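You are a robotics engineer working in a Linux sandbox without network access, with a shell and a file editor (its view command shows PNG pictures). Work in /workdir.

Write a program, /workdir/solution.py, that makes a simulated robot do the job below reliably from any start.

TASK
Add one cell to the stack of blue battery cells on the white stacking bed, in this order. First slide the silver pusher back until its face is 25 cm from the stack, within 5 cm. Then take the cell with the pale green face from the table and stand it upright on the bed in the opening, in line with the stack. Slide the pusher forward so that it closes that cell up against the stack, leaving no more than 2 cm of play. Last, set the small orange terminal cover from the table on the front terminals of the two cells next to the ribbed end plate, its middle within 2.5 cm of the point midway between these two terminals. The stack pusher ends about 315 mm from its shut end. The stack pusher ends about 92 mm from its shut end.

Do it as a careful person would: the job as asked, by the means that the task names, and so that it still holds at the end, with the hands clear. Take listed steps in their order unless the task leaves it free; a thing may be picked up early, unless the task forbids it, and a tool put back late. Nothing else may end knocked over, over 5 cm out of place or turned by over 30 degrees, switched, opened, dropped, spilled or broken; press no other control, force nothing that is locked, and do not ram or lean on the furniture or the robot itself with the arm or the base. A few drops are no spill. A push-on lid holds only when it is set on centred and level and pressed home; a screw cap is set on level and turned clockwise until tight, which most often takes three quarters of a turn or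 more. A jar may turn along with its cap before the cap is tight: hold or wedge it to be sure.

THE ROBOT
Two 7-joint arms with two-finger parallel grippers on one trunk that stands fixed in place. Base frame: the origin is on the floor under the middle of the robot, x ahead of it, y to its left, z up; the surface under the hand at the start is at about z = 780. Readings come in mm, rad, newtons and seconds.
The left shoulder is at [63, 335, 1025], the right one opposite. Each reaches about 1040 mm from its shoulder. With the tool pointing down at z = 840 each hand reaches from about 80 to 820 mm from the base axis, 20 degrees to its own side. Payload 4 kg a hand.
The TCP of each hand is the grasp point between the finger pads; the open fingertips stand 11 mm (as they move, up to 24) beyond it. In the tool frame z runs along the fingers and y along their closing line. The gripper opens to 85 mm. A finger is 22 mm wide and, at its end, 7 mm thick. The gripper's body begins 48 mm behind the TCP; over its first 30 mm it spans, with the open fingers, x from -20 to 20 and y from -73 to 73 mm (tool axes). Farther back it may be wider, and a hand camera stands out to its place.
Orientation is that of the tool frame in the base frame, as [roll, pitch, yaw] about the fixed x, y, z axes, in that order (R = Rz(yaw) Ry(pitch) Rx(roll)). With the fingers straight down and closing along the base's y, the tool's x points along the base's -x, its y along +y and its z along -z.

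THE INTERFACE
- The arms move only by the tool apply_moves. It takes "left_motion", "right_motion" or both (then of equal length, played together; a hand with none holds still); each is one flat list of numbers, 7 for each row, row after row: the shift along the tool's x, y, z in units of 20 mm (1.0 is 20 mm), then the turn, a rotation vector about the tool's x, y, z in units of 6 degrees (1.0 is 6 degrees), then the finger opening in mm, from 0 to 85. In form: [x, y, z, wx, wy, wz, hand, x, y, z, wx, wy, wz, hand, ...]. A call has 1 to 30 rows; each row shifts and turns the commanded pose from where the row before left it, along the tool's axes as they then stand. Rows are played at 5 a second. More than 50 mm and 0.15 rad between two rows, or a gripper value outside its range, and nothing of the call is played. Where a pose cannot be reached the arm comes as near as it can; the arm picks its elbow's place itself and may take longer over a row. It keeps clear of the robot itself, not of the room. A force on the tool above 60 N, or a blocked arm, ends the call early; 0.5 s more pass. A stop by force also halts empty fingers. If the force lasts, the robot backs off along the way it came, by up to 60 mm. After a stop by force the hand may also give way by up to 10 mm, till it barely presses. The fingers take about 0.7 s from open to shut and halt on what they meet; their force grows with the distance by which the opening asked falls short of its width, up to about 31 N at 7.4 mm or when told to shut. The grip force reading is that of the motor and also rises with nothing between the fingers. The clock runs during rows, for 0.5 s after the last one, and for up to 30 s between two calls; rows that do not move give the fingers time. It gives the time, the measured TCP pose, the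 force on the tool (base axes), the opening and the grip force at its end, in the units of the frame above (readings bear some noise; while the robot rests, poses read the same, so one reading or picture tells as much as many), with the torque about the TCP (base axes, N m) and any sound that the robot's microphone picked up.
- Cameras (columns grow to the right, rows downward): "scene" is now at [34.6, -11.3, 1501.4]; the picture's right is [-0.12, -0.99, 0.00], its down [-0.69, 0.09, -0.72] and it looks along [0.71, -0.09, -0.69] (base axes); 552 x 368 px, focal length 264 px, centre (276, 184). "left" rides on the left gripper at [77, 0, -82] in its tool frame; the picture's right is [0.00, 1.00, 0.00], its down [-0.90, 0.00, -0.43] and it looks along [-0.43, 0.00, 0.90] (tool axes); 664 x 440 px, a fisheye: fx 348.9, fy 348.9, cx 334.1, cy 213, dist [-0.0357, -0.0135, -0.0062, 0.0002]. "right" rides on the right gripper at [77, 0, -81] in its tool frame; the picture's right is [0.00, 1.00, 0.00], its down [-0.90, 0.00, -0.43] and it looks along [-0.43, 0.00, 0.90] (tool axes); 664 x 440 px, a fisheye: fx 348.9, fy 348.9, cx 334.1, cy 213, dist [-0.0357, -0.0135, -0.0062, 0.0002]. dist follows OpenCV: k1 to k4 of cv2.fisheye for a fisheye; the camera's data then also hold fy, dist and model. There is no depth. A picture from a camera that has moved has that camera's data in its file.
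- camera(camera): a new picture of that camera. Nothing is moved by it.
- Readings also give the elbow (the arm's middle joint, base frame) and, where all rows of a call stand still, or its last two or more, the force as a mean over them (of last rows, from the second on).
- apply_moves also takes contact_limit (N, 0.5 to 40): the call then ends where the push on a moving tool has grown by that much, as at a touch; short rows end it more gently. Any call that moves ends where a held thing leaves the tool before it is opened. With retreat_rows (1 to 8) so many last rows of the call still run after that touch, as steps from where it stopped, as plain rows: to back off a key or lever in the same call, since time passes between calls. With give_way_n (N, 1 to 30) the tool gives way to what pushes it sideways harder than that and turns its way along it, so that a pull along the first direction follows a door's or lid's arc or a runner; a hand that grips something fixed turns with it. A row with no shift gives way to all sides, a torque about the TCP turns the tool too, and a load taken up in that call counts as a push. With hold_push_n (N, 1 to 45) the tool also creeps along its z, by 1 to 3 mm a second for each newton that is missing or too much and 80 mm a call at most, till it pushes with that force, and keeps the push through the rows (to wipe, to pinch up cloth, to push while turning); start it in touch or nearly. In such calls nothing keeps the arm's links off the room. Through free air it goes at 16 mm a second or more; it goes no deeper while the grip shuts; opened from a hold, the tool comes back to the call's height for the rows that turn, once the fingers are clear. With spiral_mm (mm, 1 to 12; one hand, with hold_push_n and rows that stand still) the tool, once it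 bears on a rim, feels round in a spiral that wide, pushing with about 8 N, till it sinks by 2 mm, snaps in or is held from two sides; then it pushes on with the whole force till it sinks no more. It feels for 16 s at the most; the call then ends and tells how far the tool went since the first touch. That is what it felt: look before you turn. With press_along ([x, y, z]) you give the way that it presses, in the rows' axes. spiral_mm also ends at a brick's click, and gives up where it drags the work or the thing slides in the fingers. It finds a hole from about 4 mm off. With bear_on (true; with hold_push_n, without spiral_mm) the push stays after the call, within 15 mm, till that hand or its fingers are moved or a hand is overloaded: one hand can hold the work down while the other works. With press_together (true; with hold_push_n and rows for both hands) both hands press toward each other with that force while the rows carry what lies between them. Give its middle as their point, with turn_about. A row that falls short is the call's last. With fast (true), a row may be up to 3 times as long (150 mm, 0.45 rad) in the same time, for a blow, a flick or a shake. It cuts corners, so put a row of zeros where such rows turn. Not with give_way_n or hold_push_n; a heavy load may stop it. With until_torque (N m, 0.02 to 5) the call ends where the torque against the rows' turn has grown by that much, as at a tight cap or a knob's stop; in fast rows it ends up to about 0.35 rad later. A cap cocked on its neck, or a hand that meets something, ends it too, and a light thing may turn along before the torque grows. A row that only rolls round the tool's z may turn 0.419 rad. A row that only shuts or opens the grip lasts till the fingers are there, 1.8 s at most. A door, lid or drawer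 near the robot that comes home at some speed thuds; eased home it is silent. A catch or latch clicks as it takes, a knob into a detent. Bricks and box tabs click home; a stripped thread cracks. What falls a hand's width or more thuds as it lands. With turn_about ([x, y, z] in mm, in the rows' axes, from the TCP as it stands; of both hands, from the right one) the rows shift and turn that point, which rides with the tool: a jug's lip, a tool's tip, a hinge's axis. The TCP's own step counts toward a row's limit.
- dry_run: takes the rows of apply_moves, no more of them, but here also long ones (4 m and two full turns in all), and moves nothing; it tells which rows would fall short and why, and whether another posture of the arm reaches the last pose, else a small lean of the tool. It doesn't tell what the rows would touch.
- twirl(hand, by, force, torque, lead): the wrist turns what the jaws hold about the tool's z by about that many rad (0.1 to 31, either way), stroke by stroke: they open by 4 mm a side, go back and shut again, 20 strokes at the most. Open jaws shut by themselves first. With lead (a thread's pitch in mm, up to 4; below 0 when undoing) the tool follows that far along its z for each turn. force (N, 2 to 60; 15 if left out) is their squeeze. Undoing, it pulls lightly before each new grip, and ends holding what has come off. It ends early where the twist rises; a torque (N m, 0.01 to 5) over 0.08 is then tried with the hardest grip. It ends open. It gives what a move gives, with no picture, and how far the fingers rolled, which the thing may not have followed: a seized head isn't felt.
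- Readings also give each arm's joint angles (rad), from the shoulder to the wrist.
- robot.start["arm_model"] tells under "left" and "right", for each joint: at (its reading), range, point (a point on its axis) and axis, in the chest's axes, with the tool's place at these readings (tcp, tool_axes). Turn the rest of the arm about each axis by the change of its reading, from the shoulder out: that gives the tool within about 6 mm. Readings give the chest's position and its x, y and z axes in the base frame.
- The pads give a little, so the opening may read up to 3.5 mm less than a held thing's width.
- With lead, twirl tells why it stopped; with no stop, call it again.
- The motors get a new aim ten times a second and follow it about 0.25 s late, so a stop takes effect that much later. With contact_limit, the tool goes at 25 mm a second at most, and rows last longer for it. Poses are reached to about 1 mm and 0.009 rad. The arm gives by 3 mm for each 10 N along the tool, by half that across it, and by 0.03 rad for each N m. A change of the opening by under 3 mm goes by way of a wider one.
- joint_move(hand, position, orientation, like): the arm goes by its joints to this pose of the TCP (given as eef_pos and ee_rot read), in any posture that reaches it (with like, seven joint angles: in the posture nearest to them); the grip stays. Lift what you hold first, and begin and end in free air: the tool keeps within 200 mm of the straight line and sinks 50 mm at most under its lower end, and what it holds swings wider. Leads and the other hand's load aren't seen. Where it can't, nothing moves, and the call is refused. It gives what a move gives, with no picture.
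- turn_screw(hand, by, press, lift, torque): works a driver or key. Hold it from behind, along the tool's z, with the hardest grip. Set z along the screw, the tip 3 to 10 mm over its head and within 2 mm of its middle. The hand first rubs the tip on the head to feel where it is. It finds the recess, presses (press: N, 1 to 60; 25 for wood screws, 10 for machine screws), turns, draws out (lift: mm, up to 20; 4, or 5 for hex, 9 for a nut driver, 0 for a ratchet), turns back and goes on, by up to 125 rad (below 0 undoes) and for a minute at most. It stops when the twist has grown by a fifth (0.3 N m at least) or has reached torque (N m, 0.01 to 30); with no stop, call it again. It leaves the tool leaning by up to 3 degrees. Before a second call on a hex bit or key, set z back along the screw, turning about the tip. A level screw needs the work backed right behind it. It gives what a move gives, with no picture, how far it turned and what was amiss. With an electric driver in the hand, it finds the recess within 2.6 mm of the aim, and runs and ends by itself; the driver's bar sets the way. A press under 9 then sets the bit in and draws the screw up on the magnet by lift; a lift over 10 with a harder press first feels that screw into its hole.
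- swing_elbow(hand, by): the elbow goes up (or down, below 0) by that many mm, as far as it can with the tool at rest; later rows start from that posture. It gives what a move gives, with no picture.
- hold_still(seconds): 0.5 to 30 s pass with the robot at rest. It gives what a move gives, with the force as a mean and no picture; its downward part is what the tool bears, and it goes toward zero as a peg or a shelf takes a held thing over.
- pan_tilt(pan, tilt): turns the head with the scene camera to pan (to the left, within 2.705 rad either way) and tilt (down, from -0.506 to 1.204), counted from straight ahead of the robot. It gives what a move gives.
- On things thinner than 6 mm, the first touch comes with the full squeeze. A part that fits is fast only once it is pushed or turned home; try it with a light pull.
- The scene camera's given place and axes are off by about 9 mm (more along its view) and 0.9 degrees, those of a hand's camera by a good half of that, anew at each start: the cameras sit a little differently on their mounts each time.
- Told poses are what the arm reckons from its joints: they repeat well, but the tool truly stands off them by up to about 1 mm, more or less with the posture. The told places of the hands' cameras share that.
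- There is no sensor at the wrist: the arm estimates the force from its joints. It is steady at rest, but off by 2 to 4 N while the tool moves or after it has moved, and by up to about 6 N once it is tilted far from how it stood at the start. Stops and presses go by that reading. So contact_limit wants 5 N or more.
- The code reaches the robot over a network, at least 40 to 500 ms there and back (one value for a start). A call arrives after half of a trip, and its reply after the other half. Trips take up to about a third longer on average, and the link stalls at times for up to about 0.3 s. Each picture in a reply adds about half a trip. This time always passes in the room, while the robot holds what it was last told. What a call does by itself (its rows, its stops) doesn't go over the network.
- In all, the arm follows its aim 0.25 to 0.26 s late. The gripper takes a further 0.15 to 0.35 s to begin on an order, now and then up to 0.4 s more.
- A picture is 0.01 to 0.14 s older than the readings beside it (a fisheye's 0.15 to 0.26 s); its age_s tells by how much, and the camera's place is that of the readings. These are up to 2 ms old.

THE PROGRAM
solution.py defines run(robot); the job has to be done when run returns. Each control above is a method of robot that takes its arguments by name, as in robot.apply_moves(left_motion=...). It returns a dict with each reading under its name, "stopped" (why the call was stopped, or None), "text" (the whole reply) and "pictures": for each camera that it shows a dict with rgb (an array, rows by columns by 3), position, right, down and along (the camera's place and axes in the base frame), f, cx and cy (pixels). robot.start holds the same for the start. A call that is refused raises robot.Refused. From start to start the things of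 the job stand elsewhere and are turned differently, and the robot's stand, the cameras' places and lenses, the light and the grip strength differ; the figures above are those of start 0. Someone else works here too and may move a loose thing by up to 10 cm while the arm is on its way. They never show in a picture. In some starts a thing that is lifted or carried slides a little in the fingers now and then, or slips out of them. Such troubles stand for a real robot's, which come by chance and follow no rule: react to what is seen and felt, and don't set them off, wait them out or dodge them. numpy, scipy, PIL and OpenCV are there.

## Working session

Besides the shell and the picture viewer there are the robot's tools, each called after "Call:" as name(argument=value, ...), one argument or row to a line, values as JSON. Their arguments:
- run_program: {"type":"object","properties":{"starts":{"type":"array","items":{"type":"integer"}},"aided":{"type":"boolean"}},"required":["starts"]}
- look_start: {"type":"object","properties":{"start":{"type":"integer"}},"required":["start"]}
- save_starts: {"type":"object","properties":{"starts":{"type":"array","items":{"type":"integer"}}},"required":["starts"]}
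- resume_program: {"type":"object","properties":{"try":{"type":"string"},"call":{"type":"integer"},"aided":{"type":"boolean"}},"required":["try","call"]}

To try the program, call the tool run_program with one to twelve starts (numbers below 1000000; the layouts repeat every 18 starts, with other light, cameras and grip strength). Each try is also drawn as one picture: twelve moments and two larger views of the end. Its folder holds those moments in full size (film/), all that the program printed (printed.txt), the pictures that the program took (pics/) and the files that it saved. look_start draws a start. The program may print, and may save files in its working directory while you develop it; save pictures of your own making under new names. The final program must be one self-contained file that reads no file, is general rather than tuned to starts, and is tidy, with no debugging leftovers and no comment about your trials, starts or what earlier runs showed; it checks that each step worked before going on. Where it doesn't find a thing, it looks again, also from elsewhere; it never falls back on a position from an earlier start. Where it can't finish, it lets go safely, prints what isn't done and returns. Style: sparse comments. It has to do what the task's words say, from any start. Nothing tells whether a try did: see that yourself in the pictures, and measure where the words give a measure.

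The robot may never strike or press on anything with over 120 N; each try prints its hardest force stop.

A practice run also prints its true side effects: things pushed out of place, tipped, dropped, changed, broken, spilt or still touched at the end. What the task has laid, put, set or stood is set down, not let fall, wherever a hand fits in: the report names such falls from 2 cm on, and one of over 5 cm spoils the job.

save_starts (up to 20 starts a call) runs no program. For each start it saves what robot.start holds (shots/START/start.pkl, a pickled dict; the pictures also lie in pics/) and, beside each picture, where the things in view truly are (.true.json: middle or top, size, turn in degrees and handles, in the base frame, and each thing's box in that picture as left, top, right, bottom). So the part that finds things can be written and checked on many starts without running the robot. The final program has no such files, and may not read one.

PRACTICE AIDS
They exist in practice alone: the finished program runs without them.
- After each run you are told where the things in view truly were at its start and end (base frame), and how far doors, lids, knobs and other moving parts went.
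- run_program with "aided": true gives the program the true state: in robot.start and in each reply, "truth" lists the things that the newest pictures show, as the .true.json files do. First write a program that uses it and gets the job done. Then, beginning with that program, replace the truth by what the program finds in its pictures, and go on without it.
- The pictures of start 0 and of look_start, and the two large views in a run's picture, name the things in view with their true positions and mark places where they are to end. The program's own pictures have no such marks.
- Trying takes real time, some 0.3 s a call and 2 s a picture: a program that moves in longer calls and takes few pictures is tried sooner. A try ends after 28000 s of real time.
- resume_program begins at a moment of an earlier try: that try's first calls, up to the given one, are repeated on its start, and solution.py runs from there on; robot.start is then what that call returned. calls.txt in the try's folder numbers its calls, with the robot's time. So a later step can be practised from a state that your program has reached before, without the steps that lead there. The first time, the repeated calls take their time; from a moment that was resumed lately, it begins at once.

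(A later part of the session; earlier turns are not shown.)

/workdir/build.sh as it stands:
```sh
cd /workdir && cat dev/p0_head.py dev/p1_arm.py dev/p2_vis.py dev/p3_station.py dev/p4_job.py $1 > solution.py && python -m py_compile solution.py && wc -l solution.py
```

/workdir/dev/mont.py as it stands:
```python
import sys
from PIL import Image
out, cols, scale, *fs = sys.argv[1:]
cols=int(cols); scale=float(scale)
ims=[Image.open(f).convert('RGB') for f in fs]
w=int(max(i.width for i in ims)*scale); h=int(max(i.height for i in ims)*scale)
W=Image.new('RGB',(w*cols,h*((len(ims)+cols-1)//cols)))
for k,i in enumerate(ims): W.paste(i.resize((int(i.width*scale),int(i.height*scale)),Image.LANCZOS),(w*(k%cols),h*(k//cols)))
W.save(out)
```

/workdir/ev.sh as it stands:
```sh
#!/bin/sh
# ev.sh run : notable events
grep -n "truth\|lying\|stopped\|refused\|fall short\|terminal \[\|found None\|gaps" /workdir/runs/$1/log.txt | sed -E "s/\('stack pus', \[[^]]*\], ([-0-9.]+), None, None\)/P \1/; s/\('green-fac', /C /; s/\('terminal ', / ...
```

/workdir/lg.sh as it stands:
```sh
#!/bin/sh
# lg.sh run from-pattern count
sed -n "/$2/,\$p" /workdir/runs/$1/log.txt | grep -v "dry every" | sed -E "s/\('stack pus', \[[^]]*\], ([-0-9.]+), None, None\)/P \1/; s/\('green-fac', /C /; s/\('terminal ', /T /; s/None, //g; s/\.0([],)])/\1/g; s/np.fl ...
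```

```bash
cd /workdir && ls runs && ls runs/016* runs/016*/film | head -40 && cat dev/t_lie.py && ./lg.sh 017_start5 "go left" 40
```

```text
002_start0
003_start0
004_start0
005_start0
006_start0
007_start0
008_start1
008_start16
008_start5
008_start8
009_start0
010_start0
011_start0
011_start16
012_start1
012_start16
012_start17
012_start2
012_start3
012_start4
012_start5
012_start8
013_start10
013_start11
013_start12
013_start13
013_start14
013_start15
013_start2
013_start5
013_start6
013_start7
013_start9
014_start5
015_start5
016_start5
017_start5
runs/016_start5:
calls.txt
film
film.png
log.txt
pics
printed.txt
solution.py

runs/016_start5/film:
00_111s.png
01_121s.png
02_139s.png
03_147s.png
04_166s.png
05_177s.png
06_198s.png
07_211s.png
08_240s.png
09_254s.png
10_282s.png
11_284s.png


def true_cell(hand):
    hand.go(*viewing([400, 80, 800], 70, 25, 400))
    t = [t for t in hand.robot.camera(camera=hand.name)["truth"] if t["name"].startswith("green")][0]
    log("TRUE", t)
    return np.array(t["centre"]), t["yaw"]


def together(hands, shifts, **options):
    motion = {}
    for hand in hands:
        p, R = hand.aim
        rows = list(hand.rows([(p + by, R) for by in shifts], 10, 7))
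        motion[hand.name + "_motion"], hand.aim = sum((r for r, _ in rows), []), rows[-1][1]
    reply = hands[0].robot.apply_moves(**motion, **options)
    log(reply["text"][:300])
    for hand in hands:
        hand.read(reply)


def run(robot):
    left, right = Hand(robot, "left"), Hand(robot, "right")
    for _ in range(6):
        c, yaw = true_cell(right)
        way = axes(wrap(yaw - 90, 180) + 90)[0]
        moves = [(c + s * 115 * way, np.array([390, 50 + s * 115, c[2]])) for s in (1, -1)]
        a, b = max(moves, key=lambda m: np.linalg.norm(m[0] - m[1]))
        if np.linalg.norm(a - b) < 40:
            break
        R = leaning(70, 15)
        right.opening = 0.0
        assert right.go(a + 60 * UP, R, afresh=True)
        right.feel(a + 25 * UP, R)
        right.move(*[right.aim] * 4, (right.aim[0] + b - a, R), step=8, hold_push_n=22)
        right.let_go()
        right.opening = 85.0
    c, yaw = true_cell(right)
    yaw = wrap(yaw - 90, 180) + 90
    way, side = axes(yaw)[0], -axes(yaw)[1]
    c[2] = TABLE
    for hand, s in ((left, 1), (right, -1)):
        hand.opening = 0.0
        p = c + s * (150 + 23 + 12) * way + 32 * side + 30 * UP
        assert hand.go(p, leaning(yaw + 90 + 90 * s, 35), afresh=True)
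    for hand, s in ((left, 1), (right, -1)):
        hand.shift(-s * 12 * way, step=3, contact_limit=5)
    together((left, right), [0 * UP] * 5, hold_push_n=20, press_together=True)
    right.look()
    arc = [Rot.from_rotvec(np.cross(side, UP) * np.radians(a)).apply(80 * side + 16 * UP) - (80 * side + 16 * UP) for a in range(5, 91, 5)]
    together((left, right), arc[:9], hold_push_n=20, press_together=True)
    right.look()
    together((left, right), [a - arc[8] for a in arc[9:]], hold_push_n=20, press_together=True)
    right.look()
    for hand, s in ((left, 1), (right, -1)):
        hand.shift(s * 20 * way, step=5)
    park(left)
    true_cell(right)
 go left [308.9 223.7 810. ] -95 35
 . left 259.2 [ 309.2 223.6 1090.5] off [ 0.3 -0.1 0.5] F [ 1.2 -0.8 0.4] w 84.7 [ 0. -0.1 0.3 2. -0.6 1.5 2. ] 
 . left 262.2 [308.4 223.9 935.6] off [-0.5 0.2 0.6] F [ 1.8 -1.5 0.3] w 0.0 [-0.1 0.2 0.2 2.3 -0.7 1. 2.4] 
 . left 267.8 [309. 224.4 809.7] off [ 0.1 0.7 -0.3] F [ 0.7 -0.4 2.6] w 0.0 [-0.2 0.6 0.1 2.4 -1.1 0.7 3. ] 
 go right [ 402.3 -134.4 810. ] 125 35
 . right 271.3 [ 402.6 -134.5 1090. ] off [ 0.3 -0.1 0. ] F [-0.5 -0.5 -1.1] w 84.7 [-0.2 0.4 -0.4 1.5 -0.4 1.6 2. ] 
 . right 274.3 [ 401.9 -134.7 935.4] off [-0.4 -0.3 0.4] F [-0.6 -0.7 -2.4] w 0.0 [-0.2 0.6 -0.4 1.7 -0.4 1.2 2.2] 
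 . right 279.9 [ 402.6 -134.9 809.8] off [ 0.3 -0.5 -0.2] F [-2.1 -0.8 -2. ] w 0.0 [-0.2 0.8 -0.4 1.8 -0.3 0.8 2.3] 
 . left 285.3 [365.9 222.8 869.1] off [57. -0.9 59.1] F [-6.6 20.8 -2.8] w 0.0 [-0.1 0.4 0.2 2.2 -0.8 0.9 2.6] 
 . right 285.3 [ 452.4 -109.9 868.3] off [50.1 24.5 58.3] F [ 3.2 -20.7 -6.3] w 0.0 [-0.1 0.8 -0.4 1.6 -0.3 1.1 2.1] 
 . right 286.1 [ 452.6 -109.9 868.3] off [0.2 0. 0. ] F [ 3. -20.6 -5.9] w 0.0 [-0.1 0.8 -0.4 1.6 -0.3 1.1 2.1] 
 truth [P -212.7, C [426, 60, 822], -75, 138), T [372, -265, 786], 136, 0)]
 terminal [428.8 -64.4 868.8] []
 . left 289.2 [317.2 210.3 812.6] off [-48.7 -12.5 -56.5] F [-0.4 20.2 11.2] w 0.0 [-0.2 0.6 0. 2.4 -1.1 0.7 2.9] 
 . right 289.2 [ 405. -122.2 814.9] off [-47.4 -12.3 -53.4] F [ 7.1 -20.2 10.8] w 0.0 [-0.2 0.8 -0.4 1.8 -0.3 0.8 2.2] 
 . left 291.0 [310.6 219.1 809.9] off [-6.6 8.8 -2.7] F [ 1.2 -1.7 0.6] w 0.0 [-0.2 0.6 0.1 2.4 -1.1 0.7 3. ] 
 . right 291.0 [ 401.5 -129.6 809.7] off [-3.5 -7.4 -5.2] F [-1.4 -0.9 -2. ] w 0.0 [-0.2 0.8 -0.4 1.8 -0.3 0.8 2.2] 
 . left 292.7 [310.7 219.1 809.9] off [0.1 0. 0. ] F [ 0.5 -1.4 1.2] w 20.0 [-0.2 0.6 0.1 2.4 -1.1 0.7 3. ] 
 . left 294.1 [310.9 219.1 854.6] off [ 0.3 0. -0.3] F [-0.2 -1.1 1.6] w 20.0 [-0.2 0.4 0.1 2.4 -0.9 0.8 2.7] 
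 . left 295.9 [ 310.2 218.7 1089.7] off [-0.4 -0.4 -0.3] F [ 1.7 -0.7 2.8] w 85.3 [-0.1 -0.1 0.1 2. -0.6 1.5 2. ] 
 . left 296.9 [ 310.3 218.6 1089.4] off [-0.3 -0.5 -0.6] F [ 0.4 -0.8 1.7] w 85.3 [-0.1 -0.1 0.1 2. -0.6 1.5 2. ] 
 . right 298.7 [ 401.5 -129.4 809.6] off [ 0. 0.2 -0.1] F [-1.2 -2.3 -2.1] w 20.0 [-0.2 0.8 -0.4 1.8 -0.3 0.8 2.2] 
 . right 300.0 [ 401. -129.2 854.9] off [-0.5 0.4 0.2] F [-2. -0.7 -2.3] w 20.0 [-0.2 0.7 -0.5 1.8 -0.3 0.9 2.2] 
 . right 302.0 [ 400.7 -129.4 1090.7] off [-0.8 0.2 0.7] F [-2.4 -0.2 -0.4] w 84.7 [-0.2 0.4 -0.5 1.5 -0.4 1.6 2. ] 
 . right 302.9 [ 400.9 -129.4 1090.4] off [-0.6 0.2 0.4] F [-2. 0.1 -0.5] w 84.7 [-0.2 0.4 -0.5 1.5 -0.4 1.6 2. ] 
 go left [ 400. 480. 1170.] 0 25
 . left 306.8 [ 399.8 479.8 1171.1] off [-0.2 -0.2 1.1] F [ 0.6 -0.4 -1.4] w 85.3 [-0.5 -0.1 0.1 1.7 -0.2 1.2 0.6] 
 go right [ 352.1 -42.1 1115.1] 70 38
 . right 309.5 [ 352.2 -41.4 1114.6] off [ 0.1 0.7 -0.5] F [-3.3 -1.6 0. ] w 84.7 [-0.2 -0.1 -0.6 1.9 -0.7 1. 1.2] 
 . right 310.3 [ 352.3 -41.5 1114.5] off [ 0.2 0.6 -0.6] F [-3.8 -1.7 -0.2] w 84.7 [-0.2 -0.1 -0.6 1.9 -0.7 1. 1.2] 
 truth [P -212.7, C [396, 53, 793], -75, 90), T [372, -265, 786], 136, 0)]
 lying 34 [393.4 58.6 806. ] [1.9 4.8 0. ] [104, 106]
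 found (([393.4, 58.6, 806. ]), (-75.5295665662321))
 go left [378.1 245.7 810. ] -96 35
 . left 316.2 [ 378.1 246.4 1090.6] off [-0. 0.7 0.6] F [1.2 1.8 1.8] w 85.3 [-0.4 0.1 -0.1 1.8 -0.6 1.5 2. ] 
 . left 319.2 [377.8 245.9 935. ] off [-0.3 0.2 0. ] F [ 1. -1. 0.9] w 0.0 [-0.4 0.3 -0.1 2.1 -0.6 1.1 2.3] 
 . left 324.8 [378.5 246.4 809.7] off [ 0.4 0.7 -0.3] F [ 0.3 -1.8 2.7] w 0.0 [-0.4 0.7 -0.2 2.2 -0.8 0.7 2.6] 
 go right [ 470.6 -112.5 810. ] 124 35
 . right 327.9 [ 470.2 -112.2 1090.4] off [-0.4 0.3 0.4] F [-0.2 0.1 -2.4] w 84.7 [-0.1 0.5 -0.4 1.2 -0.4 1.6 1.9] 
 . right 330.8 [ 470.3 -112.4 935.3] off [-0.3 0.1 0.3] F [-1.9 -0.3 -2.9] w 0.0 [-0.1 0.7 -0.4 1.5 -0.3 1.2 2.1] 
```

```bash
cd /workdir && sh build.sh && python dev/mont.py /tmp/m.png 4 0.6 runs/016_start5/film/*.png
```

```text
867 solution.py
```

Call:
run_program(
  starts=[18,19,20,21,22,34],
)

```text
start 18: the program ran to its end; ended at 232 s after 162 calls; force stops 0; side effects: none; picture: runs/018_start18/film.png
truly, at the start (base frame, mm): stack pusher middle [738.0, 81.0, 899.0], slid to -80.0 (shut 90.0, open -500.0); green-faced battery cell middle [414.0, 89.0, 827.0], turned 109.0 degrees; stacking bed middle [891.0, 307.0, 872.0], turned -90.0 degrees; terminal cover middle [431.0, -199.0, 786.0], turned 94.0 degrees; first two front terminals top [776.0, -221.0, 973.0], turned -90.0 degrees
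truly, at the end (base frame, mm): stack pusher middle [738.0, 3.0, 899.0], slid to -2.1 (shut 90.0, open -500.0); green-faced battery cell middle [896.0, -74.0, 935.0], turned 0.0 degrees; stacking bed middle [891.0, 307.0, 872.0], turned -90.0 degrees; terminal cover middle [431.0, -199.0, 786.0], turned 94.0 degrees; first two front terminals top [776.0, -221.0, 973.0], turned -90.0 degrees; pusher back button middle [510.0, -580.0, 832.0], slid to -0.0 (shut 0.0, open 5.0); height gauge block middle [410.0, 630.0, 825.0], turned -85.0 degrees; stack press button middle [510.0, -635.0, 832.0], slid to -0.0 (shut 0.0, open 5.0); busbar middle [423.0, 469.0, 787.0], turned -94.0 degrees; busbar middle [375.0, 469.0, 787.0], turned -93.0 degrees; busbar tray middle [400.0, 470.0, 790.0], turned -90.0 degrees; busbar middle [423.0, 525.0, 787.0], turned -89.0 degrees; busbar middle [375.0, 525.0, 787.0], turned -94.0 degrees; busbar middle [423.0, 413.0, 787.0], turned -91.0 degrees; busbar middle [375.0, 413.0, 787.0], turned -87.0 degrees; bolt middle [452.0, -350.0, 789.0], turned -90.0 degrees
truly, parts that move: stack pusher slides from 90 (shut) to -500 (open) mm: -80 at the start, -213.5 to -2.1 on the way, -2.1 at the end; hold-down clamp slides from 0 (shut) to 10 (open) mm: -0 at the start, -0 to -0 on the way, -0 at the end; pusher back button slides from 0 (shut) to 5 (open) mm: -0 at the start, -0 to -0 on the way, -0 at the end; stack press button slides from 0 (shut) to 5 (open) mm: -0 at the start, -0 to -0 on the way, -0 at the end
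Stopped: the new cell was not seen beside the stack. Not done: close the cell up, set the cover on.

start 19: the program ran to its end; ended at 262 s after 194 calls; force stops 0; side effects: none; picture: runs/018_start19/film.png
truly, at the start (base frame, mm): stack pusher middle [738.0, 131.0, 899.0], slid to -80.0 (shut 90.0, open -500.0); green-faced battery cell middle [353.0, 149.0, 827.0], turned -37.0 degrees; stacking bed middle [891.0, 357.0, 872.0], turned -90.0 degrees; terminal cover middle [355.0, -131.0, 786.0], turned 2.0 degrees; first two front terminals top [776.0, -171.0, 973.0], turned -90.0 degrees; bolt middle [383.0, -300.0, 789.0], turned -90.0 degrees
truly, at the end (base frame, mm): stack pusher middle [738.0, 44.0, 899.0], slid to 6.5 (shut 90.0, open -500.0); green-faced battery cell middle [900.0, -33.0, 922.0], turned 180.0 degrees; stacking bed middle [891.0, 357.0, 872.0], turned -90.0 degrees; terminal cover middle [778.0, -170.0, 979.0], turned -91.0 degrees; first two front terminals top [776.0, -171.0, 973.0], turned -90.0 degrees; pusher back button middle [510.0, -530.0, 832.0], slid to -0.0 (shut 0.0, open 5.0); stack press button middle [510.0, -585.0, 832.0], slid to -0.0 (shut 0.0, open 5.0); busbar middle [423.0, 463.0, 787.0], turned -91.0 degrees; busbar middle [375.0, 463.0, 787.0], turned -87.0 degrees; busbar middle [423.0, 519.0, 787.0], turned -94.0 degrees; busbar middle [375.0, 519.0, 787.0], turned -93.0 degrees; busbar tray middle [400.0, 520.0, 790.0], turned -90.0 degrees; cell call button middle [510.0, -640.0, 832.0], slid to -0.0 (shut 0.0, open 5.0); busbar middle [423.0, 575.0, 787.0], turned -89.0 degrees; busbar middle [375.0, 575.0, 787.0], turned -94.0 degrees; height gauge block middle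 [410.0, 680.0, 825.0], turned -85.0 degrees
truly, parts that move: stack pusher slides from 90 (shut) to -500 (open) mm: -80 at the start, -211.7 to 6.5 on the way, 6.5 at the end; hold-down clamp slides from 0 (shut) to 10 (open) mm: -0 at the start, -0 to -0 on the way, -0 at the end; pusher back button slides from 0 (shut) to 5 (open) mm: -0 at the start, -0 to -0 on the way, -0 at the end; stack press button slides from 0 (shut) to 5 (open) mm: -0 at the start, -0 to -0 on the way, -0 at the end; cell call button slides from 0 (shut) to 5 (open) mm: -0 at the start, -0 to -0 on the way, -0 at the end
Done.

start 20: the program ran to its end; ended at 330 s after 216 calls; force stops 0; side effects: none; picture: runs/018_start20/film.png
truly, at the start (base frame, mm): stack pusher middle [738.0, 131.0, 899.0], slid to -80.0 (shut 90.0, open -500.0); green-faced battery cell middle [338.0, 142.0, 827.0], turned 111.0 degrees; stacking bed middle [891.0, 357.0, 872.0], turned -90.0 degrees; terminal cover middle [374.0, -167.0, 786.0], turned 146.0 degrees; first two front terminals top [776.0, -171.0, 973.0], turned -90.0 degrees; bolt middle [400.0, -300.0, 789.0], turned -90.0 degrees
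truly, at the end (base frame, mm): stack pusher middle [738.0, 43.0, 899.0], slid to 7.5 (shut 90.0, open -500.0); green-faced battery cell middle [900.0, -34.0, 922.0], turned 0.0 degrees; stacking bed middle [891.0, 357.0, 872.0], turned -90.0 degrees; terminal cover middle [780.0, -169.0, 979.0], turned -92.0 degrees; first two front terminals top [776.0, -171.0, 973.0], turned -90.0 degrees; pusher back button middle [510.0, -530.0, 832.0], slid to -0.0 (shut 0.0, open 5.0); stack press button middle [510.0, -585.0, 832.0], slid to -0.0 (shut 0.0, open 5.0); busbar middle [423.0, 463.0, 787.0], turned -91.0 degrees; busbar middle [375.0, 463.0, 787.0], turned -87.0 degrees; busbar middle [423.0, 519.0, 787.0], turned -94.0 degrees; busbar middle [375.0, 519.0, 787.0], turned -93.0 degrees; busbar tray middle [400.0, 520.0, 790.0], turned -90.0 degrees; cell call button middle [510.0, -640.0, 832.0], slid to -0.0 (shut 0.0, open 5.0); busbar middle [423.0, 575.0, 787.0], turned -89.0 degrees; busbar middle [375.0, 575.0, 787.0], turned -94.0 degrees; height gauge block middle [410.0, 680.0, 825.0], turned -85.0 degrees
truly, parts that move: stack pusher slides from 90 (shut) to -500 (open) mm: -80 at the start, -211.2 to 7.5 on the way, 7.5 at the end; hold-down clamp slides from 0 (shut) to 10 (open) mm: -0 at the start, -0 to -0 on the way, -0 at the end; pusher back button slides from 0 (shut) to 5 (open) mm: -0 at the start, -0 to -0 on the way, -0 at the end; middle cupboard left door turns from 0 (shut) to 110 (open) degrees: 0 at the start, 0 to 0 on the way, 0 at the end; stack press button slides from 0 (shut) to 5 (open) mm: -0 at the start, -0 to -0 on the way, -0 at the end; cell call button slides from 0 (shut) to 5 (open) mm: -0 at the start, -0 to -0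 on the way, -0 at the end
Done.

start 21: the program ran to its end; ended at 286 s after 193 calls; force stops 0; side effects: none; picture: runs/018_start21/film.png
truly, at the start (base frame, mm): stack pusher middle [738.0, 81.0, 899.0], slid to -80.0 (shut 90.0, open -500.0); green-faced battery cell middle [429.0, 116.0, 827.0], turned -44.0 degrees; stacking bed middle [891.0, 307.0, 872.0], turned -90.0 degrees; terminal cover middle [412.0, -185.0, 786.0], turned 137.0 degrees; first two front terminals top [776.0, -221.0, 973.0], turned -90.0 degrees; busbar middle [423.0, 413.0, 787.0], turned -91.0 degrees; busbar middle [375.0, 413.0, 787.0], turned -87.0 degrees; bolt middle [408.0, -350.0, 789.0], turned -90.0 degrees
truly, at the end (base frame, mm): stack pusher middle [738.0, -6.0, 899.0], slid to 6.5 (shut 90.0, open -500.0); green-faced battery cell middle [902.0, -83.0, 922.0], turned 180.0 degrees; stacking bed middle [891.0, 307.0, 872.0], turned -90.0 degrees; terminal cover middle [781.0, -219.0, 979.0], turned -91.0 degrees; first two front terminals top [776.0, -221.0, 973.0], turned -90.0 degrees; pusher back button middle [510.0, -580.0, 832.0], slid to -0.0 (shut 0.0, open 5.0); height gauge block middle [410.0, 630.0, 825.0], turned -85.0 degrees; busbar middle [423.0, 469.0, 787.0], turned -94.0 degrees; busbar middle [375.0, 469.0, 787.0], turned -93.0 degrees; busbar tray middle [400.0, 470.0, 790.0], turned -90.0 degrees; busbar middle [423.0, 525.0, 787.0], turned -89.0 degrees; busbar middle [375.0, 525.0, 787.0], turned -94.0 degrees; stack press button middle [510.0, -635.0, 832.0], slid to -0.0 (shut 0.0, open 5.0); busbar middle [423.0, 413.0, 787.0], turned -91.0 degrees; busbar middle [375.0, 413.0, 787.0], turned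 -87.0 degrees; bolt middle [408.0, -350.0, 789.0], turned -90.0 degrees
truly, parts that move: stack pusher slides from 90 (shut) to -500 (open) mm: -80 at the start, -213.5 to 6.5 on the way, 6.5 at the end; hold-down clamp slides from 0 (shut) to 10 (open) mm: -0 at the start, -0 to -0 on the way, -0 at the end; pusher back button slides from 0 (shut) to 5 (open) mm: -0 at the start, -0 to -0 on the way, -0 at the end; stack press button slides from 0 (shut) to 5 (open) mm: -0 at the start, -0 to -0 on the way, -0 at the end
Done.

start 22: the program ran to its end; ended at 286 s after 207 calls; force stops 0; side effects: none; picture: runs/018_start22/film.png
truly, at the start (base frame, mm): stack pusher middle [738.0, 31.0, 899.0], slid to -80.0 (shut 90.0, open -500.0); green-faced battery cell middle [329.0, 30.0, 827.0], turned 111.0 degrees; stacking bed middle [891.0, 257.0, 872.0], turned -90.0 degrees; terminal cover middle [324.0, -237.0, 786.0], turned 91.0 degrees; first two front terminals top [776.0, -271.0, 973.0], turned -90.0 degrees; busbar middle [423.0, 363.0, 787.0], turned -91.0 degrees; busbar middle [375.0, 363.0, 787.0], turned -87.0 degrees; busbar middle [423.0, 419.0, 787.0], turned -94.0 degrees; busbar tray middle [400.0, 420.0, 790.0], turned -90.0 degrees; busbar middle [375.0, 419.0, 787.0], turned -93.0 degrees
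truly, at the end (base frame, mm): stack pusher middle [738.0, -57.0, 899.0], slid to 7.6 (shut 90.0, open -500.0); green-faced battery cell middle [902.0, -134.0, 922.0], turned 0.0 degrees; stacking bed middle [891.0, 257.0, 872.0], turned -90.0 degrees; terminal cover middle [777.0, -276.0, 979.0], turned -90.0 degrees; first two front terminals top [776.0, -271.0, 973.0], turned -90.0 degrees; height gauge block middle [410.0, 580.0, 825.0], turned -85.0 degrees; busbar middle [423.0, 475.0, 787.0], turned -89.0 degrees; busbar middle [375.0, 475.0, 787.0], turned -94.0 degrees; pusher back button middle [510.0, -630.0, 832.0], slid to -0.0 (shut 0.0, open 5.0); busbar middle [423.0, 419.0, 787.0], turned -94.0 degrees; busbar middle [375.0, 419.0, 787.0], turned -93.0 degrees; busbar tray middle [400.0, 420.0, 790.0], turned -90.0 degrees; bolt middle [363.0, -400.0, 789.0], turned -90.0 degrees; busbar middle [423.0, 363.0, 787.0], turned -91.0 degrees; busbar middle [375.0, 363.0, 787.0], turned -87.0 degrees; stack press button middle [510.0, -685.0, 832.0], slid to -0.0 (shut 0.0, open 5.0)
truly, parts that move: stack pusher slides from 90 (shut) to -500 (open) mm: -80 at the start, -209 to 7.6 on the way, 7.6 at the end; hold-down clamp slides from 0 (shut) to 10 (open) mm: -0 at the start, -0 to -0 on the way, -0 at the end; pusher back button slides from 0 (shut) to 5 (open) mm: -0 at the start, -0 to -0 on the way, -0 at the end; middle cupboard left door turns from 0 (shut) to 110 (open) degrees: 0 at the start, 0 to 0 on the way, 0 at the end; stack press button slides from 0 (shut) to 5 (open) mm: -0 at the start, -0 to -0 on the way, -0 at the end
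Done.

start 34: the program ran to its end; ended at 260 s after 187 calls; force stops 0; side effects: none; picture: runs/018_start34/film.png
truly, at the start (base frame, mm): stack pusher middle [788.0, 131.0, 899.0], slid to -80.0 (shut 90.0, open -500.0); green-faced battery cell middle [514.0, 150.0, 827.0], turned -90.0 degrees; stacking bed middle [941.0, 357.0, 872.0], turned -90.0 degrees; terminal cover middle [499.0, -134.0, 786.0], turned -75.0 degrees; first two front terminals top [826.0, -171.0, 973.0], turned -90.0 degrees; bolt middle [514.0, -300.0, 789.0], turned -90.0 degrees
truly, at the end (base frame, mm): stack pusher middle [788.0, 44.0, 899.0], slid to 7.2 (shut 90.0, open -500.0); green-faced battery cell middle [950.0, -33.0, 922.0], turned -180.0 degrees; stacking bed middle [941.0, 357.0, 872.0], turned -90.0 degrees; terminal cover middle [829.0, -175.0, 979.0], turned -89.0 degrees; first two front terminals top [826.0, -171.0, 973.0], turned -90.0 degrees; pusher back button middle [560.0, -530.0, 832.0], slid to -0.0 (shut 0.0, open 5.0); busbar middle [425.0, 463.0, 787.0], turned -87.0 degrees; stack press button middle [560.0, -585.0, 832.0], slid to -0.0 (shut 0.0, open 5.0); busbar middle [425.0, 519.0, 787.0], turned -93.0 degrees; busbar tray middle [450.0, 520.0, 790.0], turned -90.0 degrees; busbar middle [473.0, 463.0, 787.0], turned -91.0 degrees; busbar middle [473.0, 519.0, 787.0], turned -94.0 degrees; busbar middle [425.0, 575.0, 787.0], turned -94.0 degrees; busbar middle [473.0, 575.0, 787.0], turned -89.0 degrees; height gauge block middle [460.0, 680.0, 825.0], turned -85.0 degrees; cell call button middle [560.0, -640.0, 832.0], slid to -0.0 (shut 0.0, open 5.0)
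truly, parts that move: stack pusher slides from 90 (shut) to -500 (open) mm: -80 at the start, -210.3 to 7.2 on the way, 7.2 at the end; hold-down clamp slides from 0 (shut) to 10 (open) mm: -0 at the start, -0 to -0 on the way, -0 at the end; pusher back button slides from 0 (shut) to 5 (open) mm: -0 at the start, -0 to -0 on the way, -0 at the end; stack press button slides from 0 (shut) to 5 (open) mm: -0 at the start, -0 to -0 on the way, -0 at the end; cell call button slides from 0 (shut) to 5 (open) mm: -0 at the start, -0 to -0 on the way, -0 at the end
Done.
```

```bash
cd /workdir && ./ev.sh 018_start18 | head -50; ls runs/018_start18/pics | tail -30
```

```text
12: truth []
94: lying 0
95: found None
100: truth []
114: terminal [371.6 208.8 875. ] [[-0.3 0.2 0. ]]
122: truth []
123: . right 126.0 [ 668.8 -43.4 1003.9]  F [ 1.3 -0.8 -12.4] w 26.4 STOP row 11 : the force on the tool changed by as much as was asked; the commande
132: truth []
141: terminal [562.1 -44. 998.6] [[-0.1 -0.4 0. ]]
147: truth []
198: gaps [(42.23788390308616), (26.487728267908075)]
199: found None
204: truth []
205: gaps [(49.66919855028388), (26.669994682073586)]
206: found None
212: truth []
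213: gaps [(42.68107342720029), (26.178989619016633)]
214: found None
216: . left 218.1 [667.9 10.7 962.3]  F [-1.7 3.3 2. ] w 4.8 STOP row 4 : the force on the tool changed by as much as was asked; the commanded pose no
080_right.json
080_right.png
090_right.json
090_right.png
101_right.json
101_right.png
111_right.json
111_right.png
117_right.json
117_right.png
125_right.json
125_right.png
128_right.json
128_right.png
132_right.json
132_right.png
135_right.json
135_right.png
138_right.json
138_right.png
151_right.json
151_right.png
157_left.json
157_left.png
171_right.json
171_right.png
175_right.json
175_right.png
181_right.json
181_right.png
```

View /workdir/runs/018_start18/film.png

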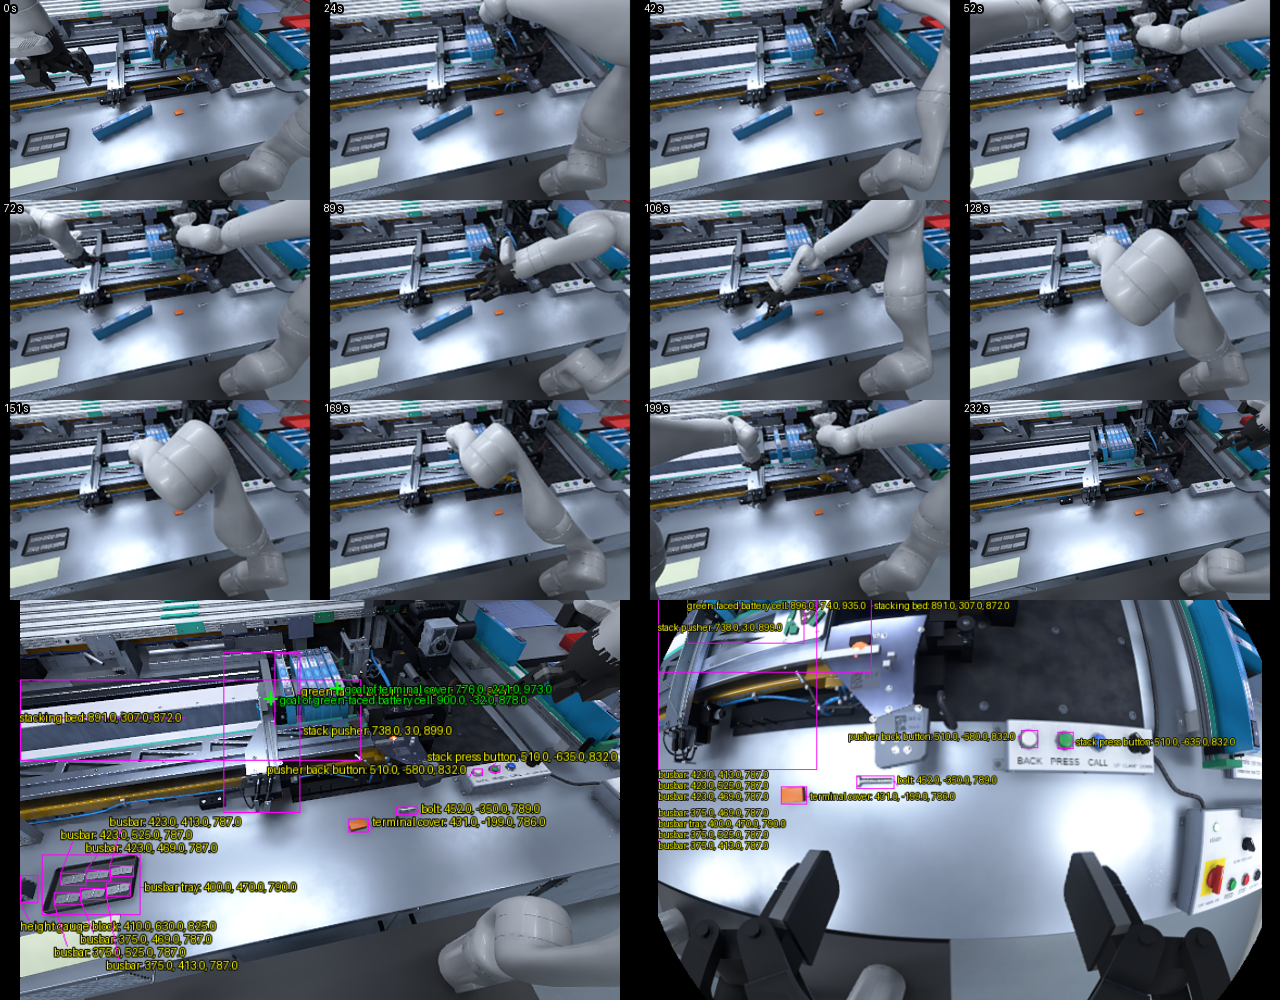

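```bash
cd /workdir && sed -n 138,200p runs/018_start18/log.txt | grep -v "dry every" | cut -c1-190; python dev/mont.py /tmp/m.png 3 0.8 runs/018_start18/pics/{125,128,132,135,138,151}_right.png
```

```text
   . right 138.6 [ 553.4  -43.9 1068.4] off [-0.7  0.2 -0.2] F [-0.6 -0.3  0. ] w 55.2 [ 1.7  0.5  1.3  1.8 -0.2  0.5 -0.4] 
   . right 139.4 [ 553.4  -44.  1068.4] off [-0.7  0.1 -0.2] F [-0.8 -0.4  0. ] w 55.2 [ 1.7  0.5  1.3  1.8 -0.2  0.5 -0.4] 
   truth []
 terminal [562.1 -44.  998.6] [[-0.1 -0.4  0. ]]
   . right 140.4 [ 553.9  -44.7 1029.3] off [-0.2 -0.6  0.7] F [-0.3 -1.3  0.2] w 55.2 [ 1.6  0.6  1.2  1.9 -0.3  0.4 -0.4] 
   . right 143.1 [553.8 -44.4 979.8] off [-0.3 -0.3  1.2] F [-0.1 -1.4  0.2] w 55.2 [ 1.6  0.6  1.1  1.9 -0.3  0.2 -0.4] 
   . right 144.9 [553.7 -44.6 979.9] off [-0.4 -0.5  1.3] F [-0.1 -2.   0.7] w 26.4 [ 1.6  0.6  1.1  1.9 -0.3  0.2 -0.4] 
   . right 149.9 [669.  -42.  973.2] off [-0.7  1.8 11.6] F [-6.7  0.1 15.1] w 26.4 [ 1.2  0.7  0.9  1.7 -0.4  0.3 -0.3] 
   . right 150.7 [669.9 -42.1 973.6] off [ 0.2  1.7 12. ] F [-5.9 -0.2 14.9] w 26.4 [ 1.2  0.7  0.9  1.7 -0.4  0.3 -0.3] 
   truth []
   . right 153.5 [683.  -44.8 984.6] off [ 0.4 -1.  -3.9] F [-0.1 -0.8 -9.1] w 26.4 [ 1.   0.7  0.8  1.4 -0.3  0.6 -0.3] 
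   . right 154.4 [683.3 -44.5 986. ] off [ 0.7 -0.7 -2.5] F [ 0.2 -0.9 -9.8] w 26.4 [ 1.   0.7  0.8  1.4 -0.3  0.6 -0.3] 
   truth []
   . right 158.5 [783.4 -43.8 991.6] off [ 0.8 -0.4  1.1] F [ 0.9 -1.4 -9.6] w 26.4 [ 0.8  0.9  0.8  1.  -0.4  0.8 -0.2] 
   . right 159.3 [783.4 -43.5 991.8] off [ 0.8 -0.1  1.3] F [  2.4  -1.1 -10.1] w 26.4 [ 0.8  0.9  0.8  1.  -0.4  0.8 -0.2] 
   truth []
   . right 162.0 [774.1 -42.7 966.8] off [1.1 0.7 9.2] F [3.6 0.4 0.9] w 26.4 [ 0.9  0.9  0.8  1.3 -0.4  0.5 -0.2] 
   . right 162.8 [774.1 -42.7 966.8] off [1.1 0.7 9.2] F [3.5 0.5 0.9] w 26.4 [ 0.9  0.9  0.8  1.3 -0.4  0.5 -0.2] 
   truth []
   . right 164.4 [773.7 -42.7 966.3] off [ 2.   0.7 15.7] F [3.3 0.4 8.2] w 26.4 [ 0.9  0.9  0.8  1.3 -0.4  0.4 -0.2] 
   . right 165.2 [773.7 -42.7 966.3] off [ 2.   0.7 15.7] F [3.2 0.3 8.3] w 26.4 [ 0.9  0.9  0.8  1.3 -0.4  0.4 -0.2] 
   truth []
   . right 166.4 [770.4 -43.1 966.4] off [ 4.7  0.4 15.8] F [6.7 0.6 7.4] w 26.4 [ 0.9  0.8  0.8  1.3 -0.4  0.4 -0.2] 
   . right 167.2 [767.3 -43.5 966.6] off [ 4.4 -0.  16. ] F [6.5 0.8 7.6] w 26.4 [ 0.9  0.8  0.8  1.3 -0.4  0.4 -0.2] 
   . right 168.8 [767.5 -43.8 967.4] off [ 0.2 -0.3  0.8] F [ 2.   0.3 -8. ] w 26.4 [ 0.9  0.8  0.8  1.3 -0.4  0.4 -0.2] 
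   . right 171.4 [767.8 -43.6 967.1] off [ 0.5 -0.1  0.5] F [-0.1 -0.3  0. ] w 46.4 [ 0.9  0.8  0.8  1.3 -0.4  0.4 -0.2] 
   . right 172.8 [ 767.3  -44.1 1013.3] off [ 0.  -0.6  1.7] F [ 0.2 -1.1 -0.8] w 46.4 [ 0.9  0.8  0.8  1.3 -0.4  0.5 -0.3] 
   . right 174.3 [ 767.8  -43.7 1090.5] off [ 0.5 -0.2  0.5] F [ 0.6  0.3 -0.7] w 85.2 [ 0.9  0.7  0.9  1.1 -0.4  0.7 -0.3] 
   . right 175.3 [ 767.8  -43.7 1090.5] off [ 0.5 -0.2  0.5] F [ 0.5  0.3 -0.8] w 85.2 [ 0.9  0.7  0.9  1.1 -0.4  0.7 -0.3] 
 go right [ 737.2  -43.6 1138.2] 0 56
   . right 176.9 [ 737.1  -44.2 1138.6] off [-0.1 -0.6  0.4] F [-0.3 -1.4 -1.2] w 85.2 [ 1.1  0.6  1.   1.3 -0.3  0.5 -0.3] 
   . right 177.7 [ 737.1  -44.  1138.2] off [-0.1 -0.4  0. ] F [-0.4 -1.3 -1.2] w 85.2 [ 1.1  0.6  1.   1.3 -0.3  0.5 -0.3] 
   truth []
   band [902.6 -41.3 970.6] 0.05 0.51 0.29 247.0 253.8245
 found (array([902.6, -41.3, 970.6]), np.float64(0.0193956821330325))
 on bed [ 3.9 81.7  0. ] 0.0193956821330325
 go right [ 668.3 -192.2 1111.9] 10 66
   . right 180.1 [ 668.4 -192.6 1111.8] off [ 0.1 -0.4 -0.1] F [-1.2  0.1  1. ] w 85.2 [ 0.5  0.2  0.3  2.   0.  -0.2 -0.1] 
 go left [ 684.   202.1 1102.9] 0 46
   . left 183.4 [ 683.7  201.1 1103.7] off [-0.3 -1.   0.8] F [-1.   0.1  0.8] w 84.8 [ 0.2  0.3 -0.1  1.6  0.5  0.5 -0.7] 
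   . left 184.2 [ 683.7  201.1 1103.5] off [-0.3 -1.   0.6] F [-0.7  0.   1.2] w 84.8 [ 0.2  0.3 -0.1  1.6  0.5  0.5 -0.7] 
   truth []
 face 325.8262438650869 275.8951537906168
   . left 186.3 [ 683.8  201.4 1103.8] off [-0.2 -0.7  0.9] F [-0.2 -0.4  1. ] w 50.0 [ 0.2  0.3 -0.1  1.6  0.5  0.5 -0.7] 
 go left [ 667.7  223.6 1001.6] 0 30
   . left 188.4 [ 666.7  223.5 1002.4] off [-1.  -0.1  0.8] F [-0.1 -0.5  2. ] w 50.0 [ 0.1  0.5 -0.2  1.6  0.3  0.6 -0.5] 
   . left 190.6 [667.5 223.3 962.2] off [-0.2 -0.3  0.6] F [-0.4 -1.1  2.5] w 50.0 [ 0.1  0.5 -0.1  1.6  0.4  0.5 -0.5] 
   . left 192.8 [667.6 222.1 962.8] off [-0.1 -1.5  1.2] F [-0.5 -3.2  1.4] w 4.8 [ 0.1  0.5 -0.1  1.6  0.4  0.5 -0.5] 
   . left 199.5 [667.6  87.6 962.7] off [-0.6 10.8  1.1] F [-6.  12.7  4.4] w 5.2 [ 0.5  0.6 -0.   1.4  0.4  0.7 -0.8] 
   . left 202.7 [667.8  25.6 962.7] off [-0.7 12.5  1.1] F [-7.9 15.9  5.3] w 5.2 [ 0.6  0.7 -0.   1.3  0.5  0.8 -0.9] 
   . left 203.9 [667.8  11.  962.6] off [-0.7 11.8  1. ] F [-9.  15.6  6.5] w 5.2 [ 0.6  0.7 -0.   1.3  0.5  0.8 -0.9] 
 go right [ 668.3 -192.2 1111.9] 10 66
   . right 205.3 [ 668.1 -192.4 1112.3] off [-0.2 -0.2  0.4] F [-1.3 -0.8 -0.2] w 85.2 [ 0.5  0.2  0.3  2.   0.  -0.2 -0.1] 
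   . right 206.1 [ 668.1 -192.4 1112.3] off [-0.2 -0.2  0.4] F [-1.2 -0.7 -0.2] w 85.2 [ 0.5  0.2  0.3  2.   0.  -0.2 -0.1] 
   truth []
 gaps [np.float64(42.23788390308616), np.float64(26.487728267908075)]
 found None
 go right [ 650.1 -211.9 1081.4] 15 76
```

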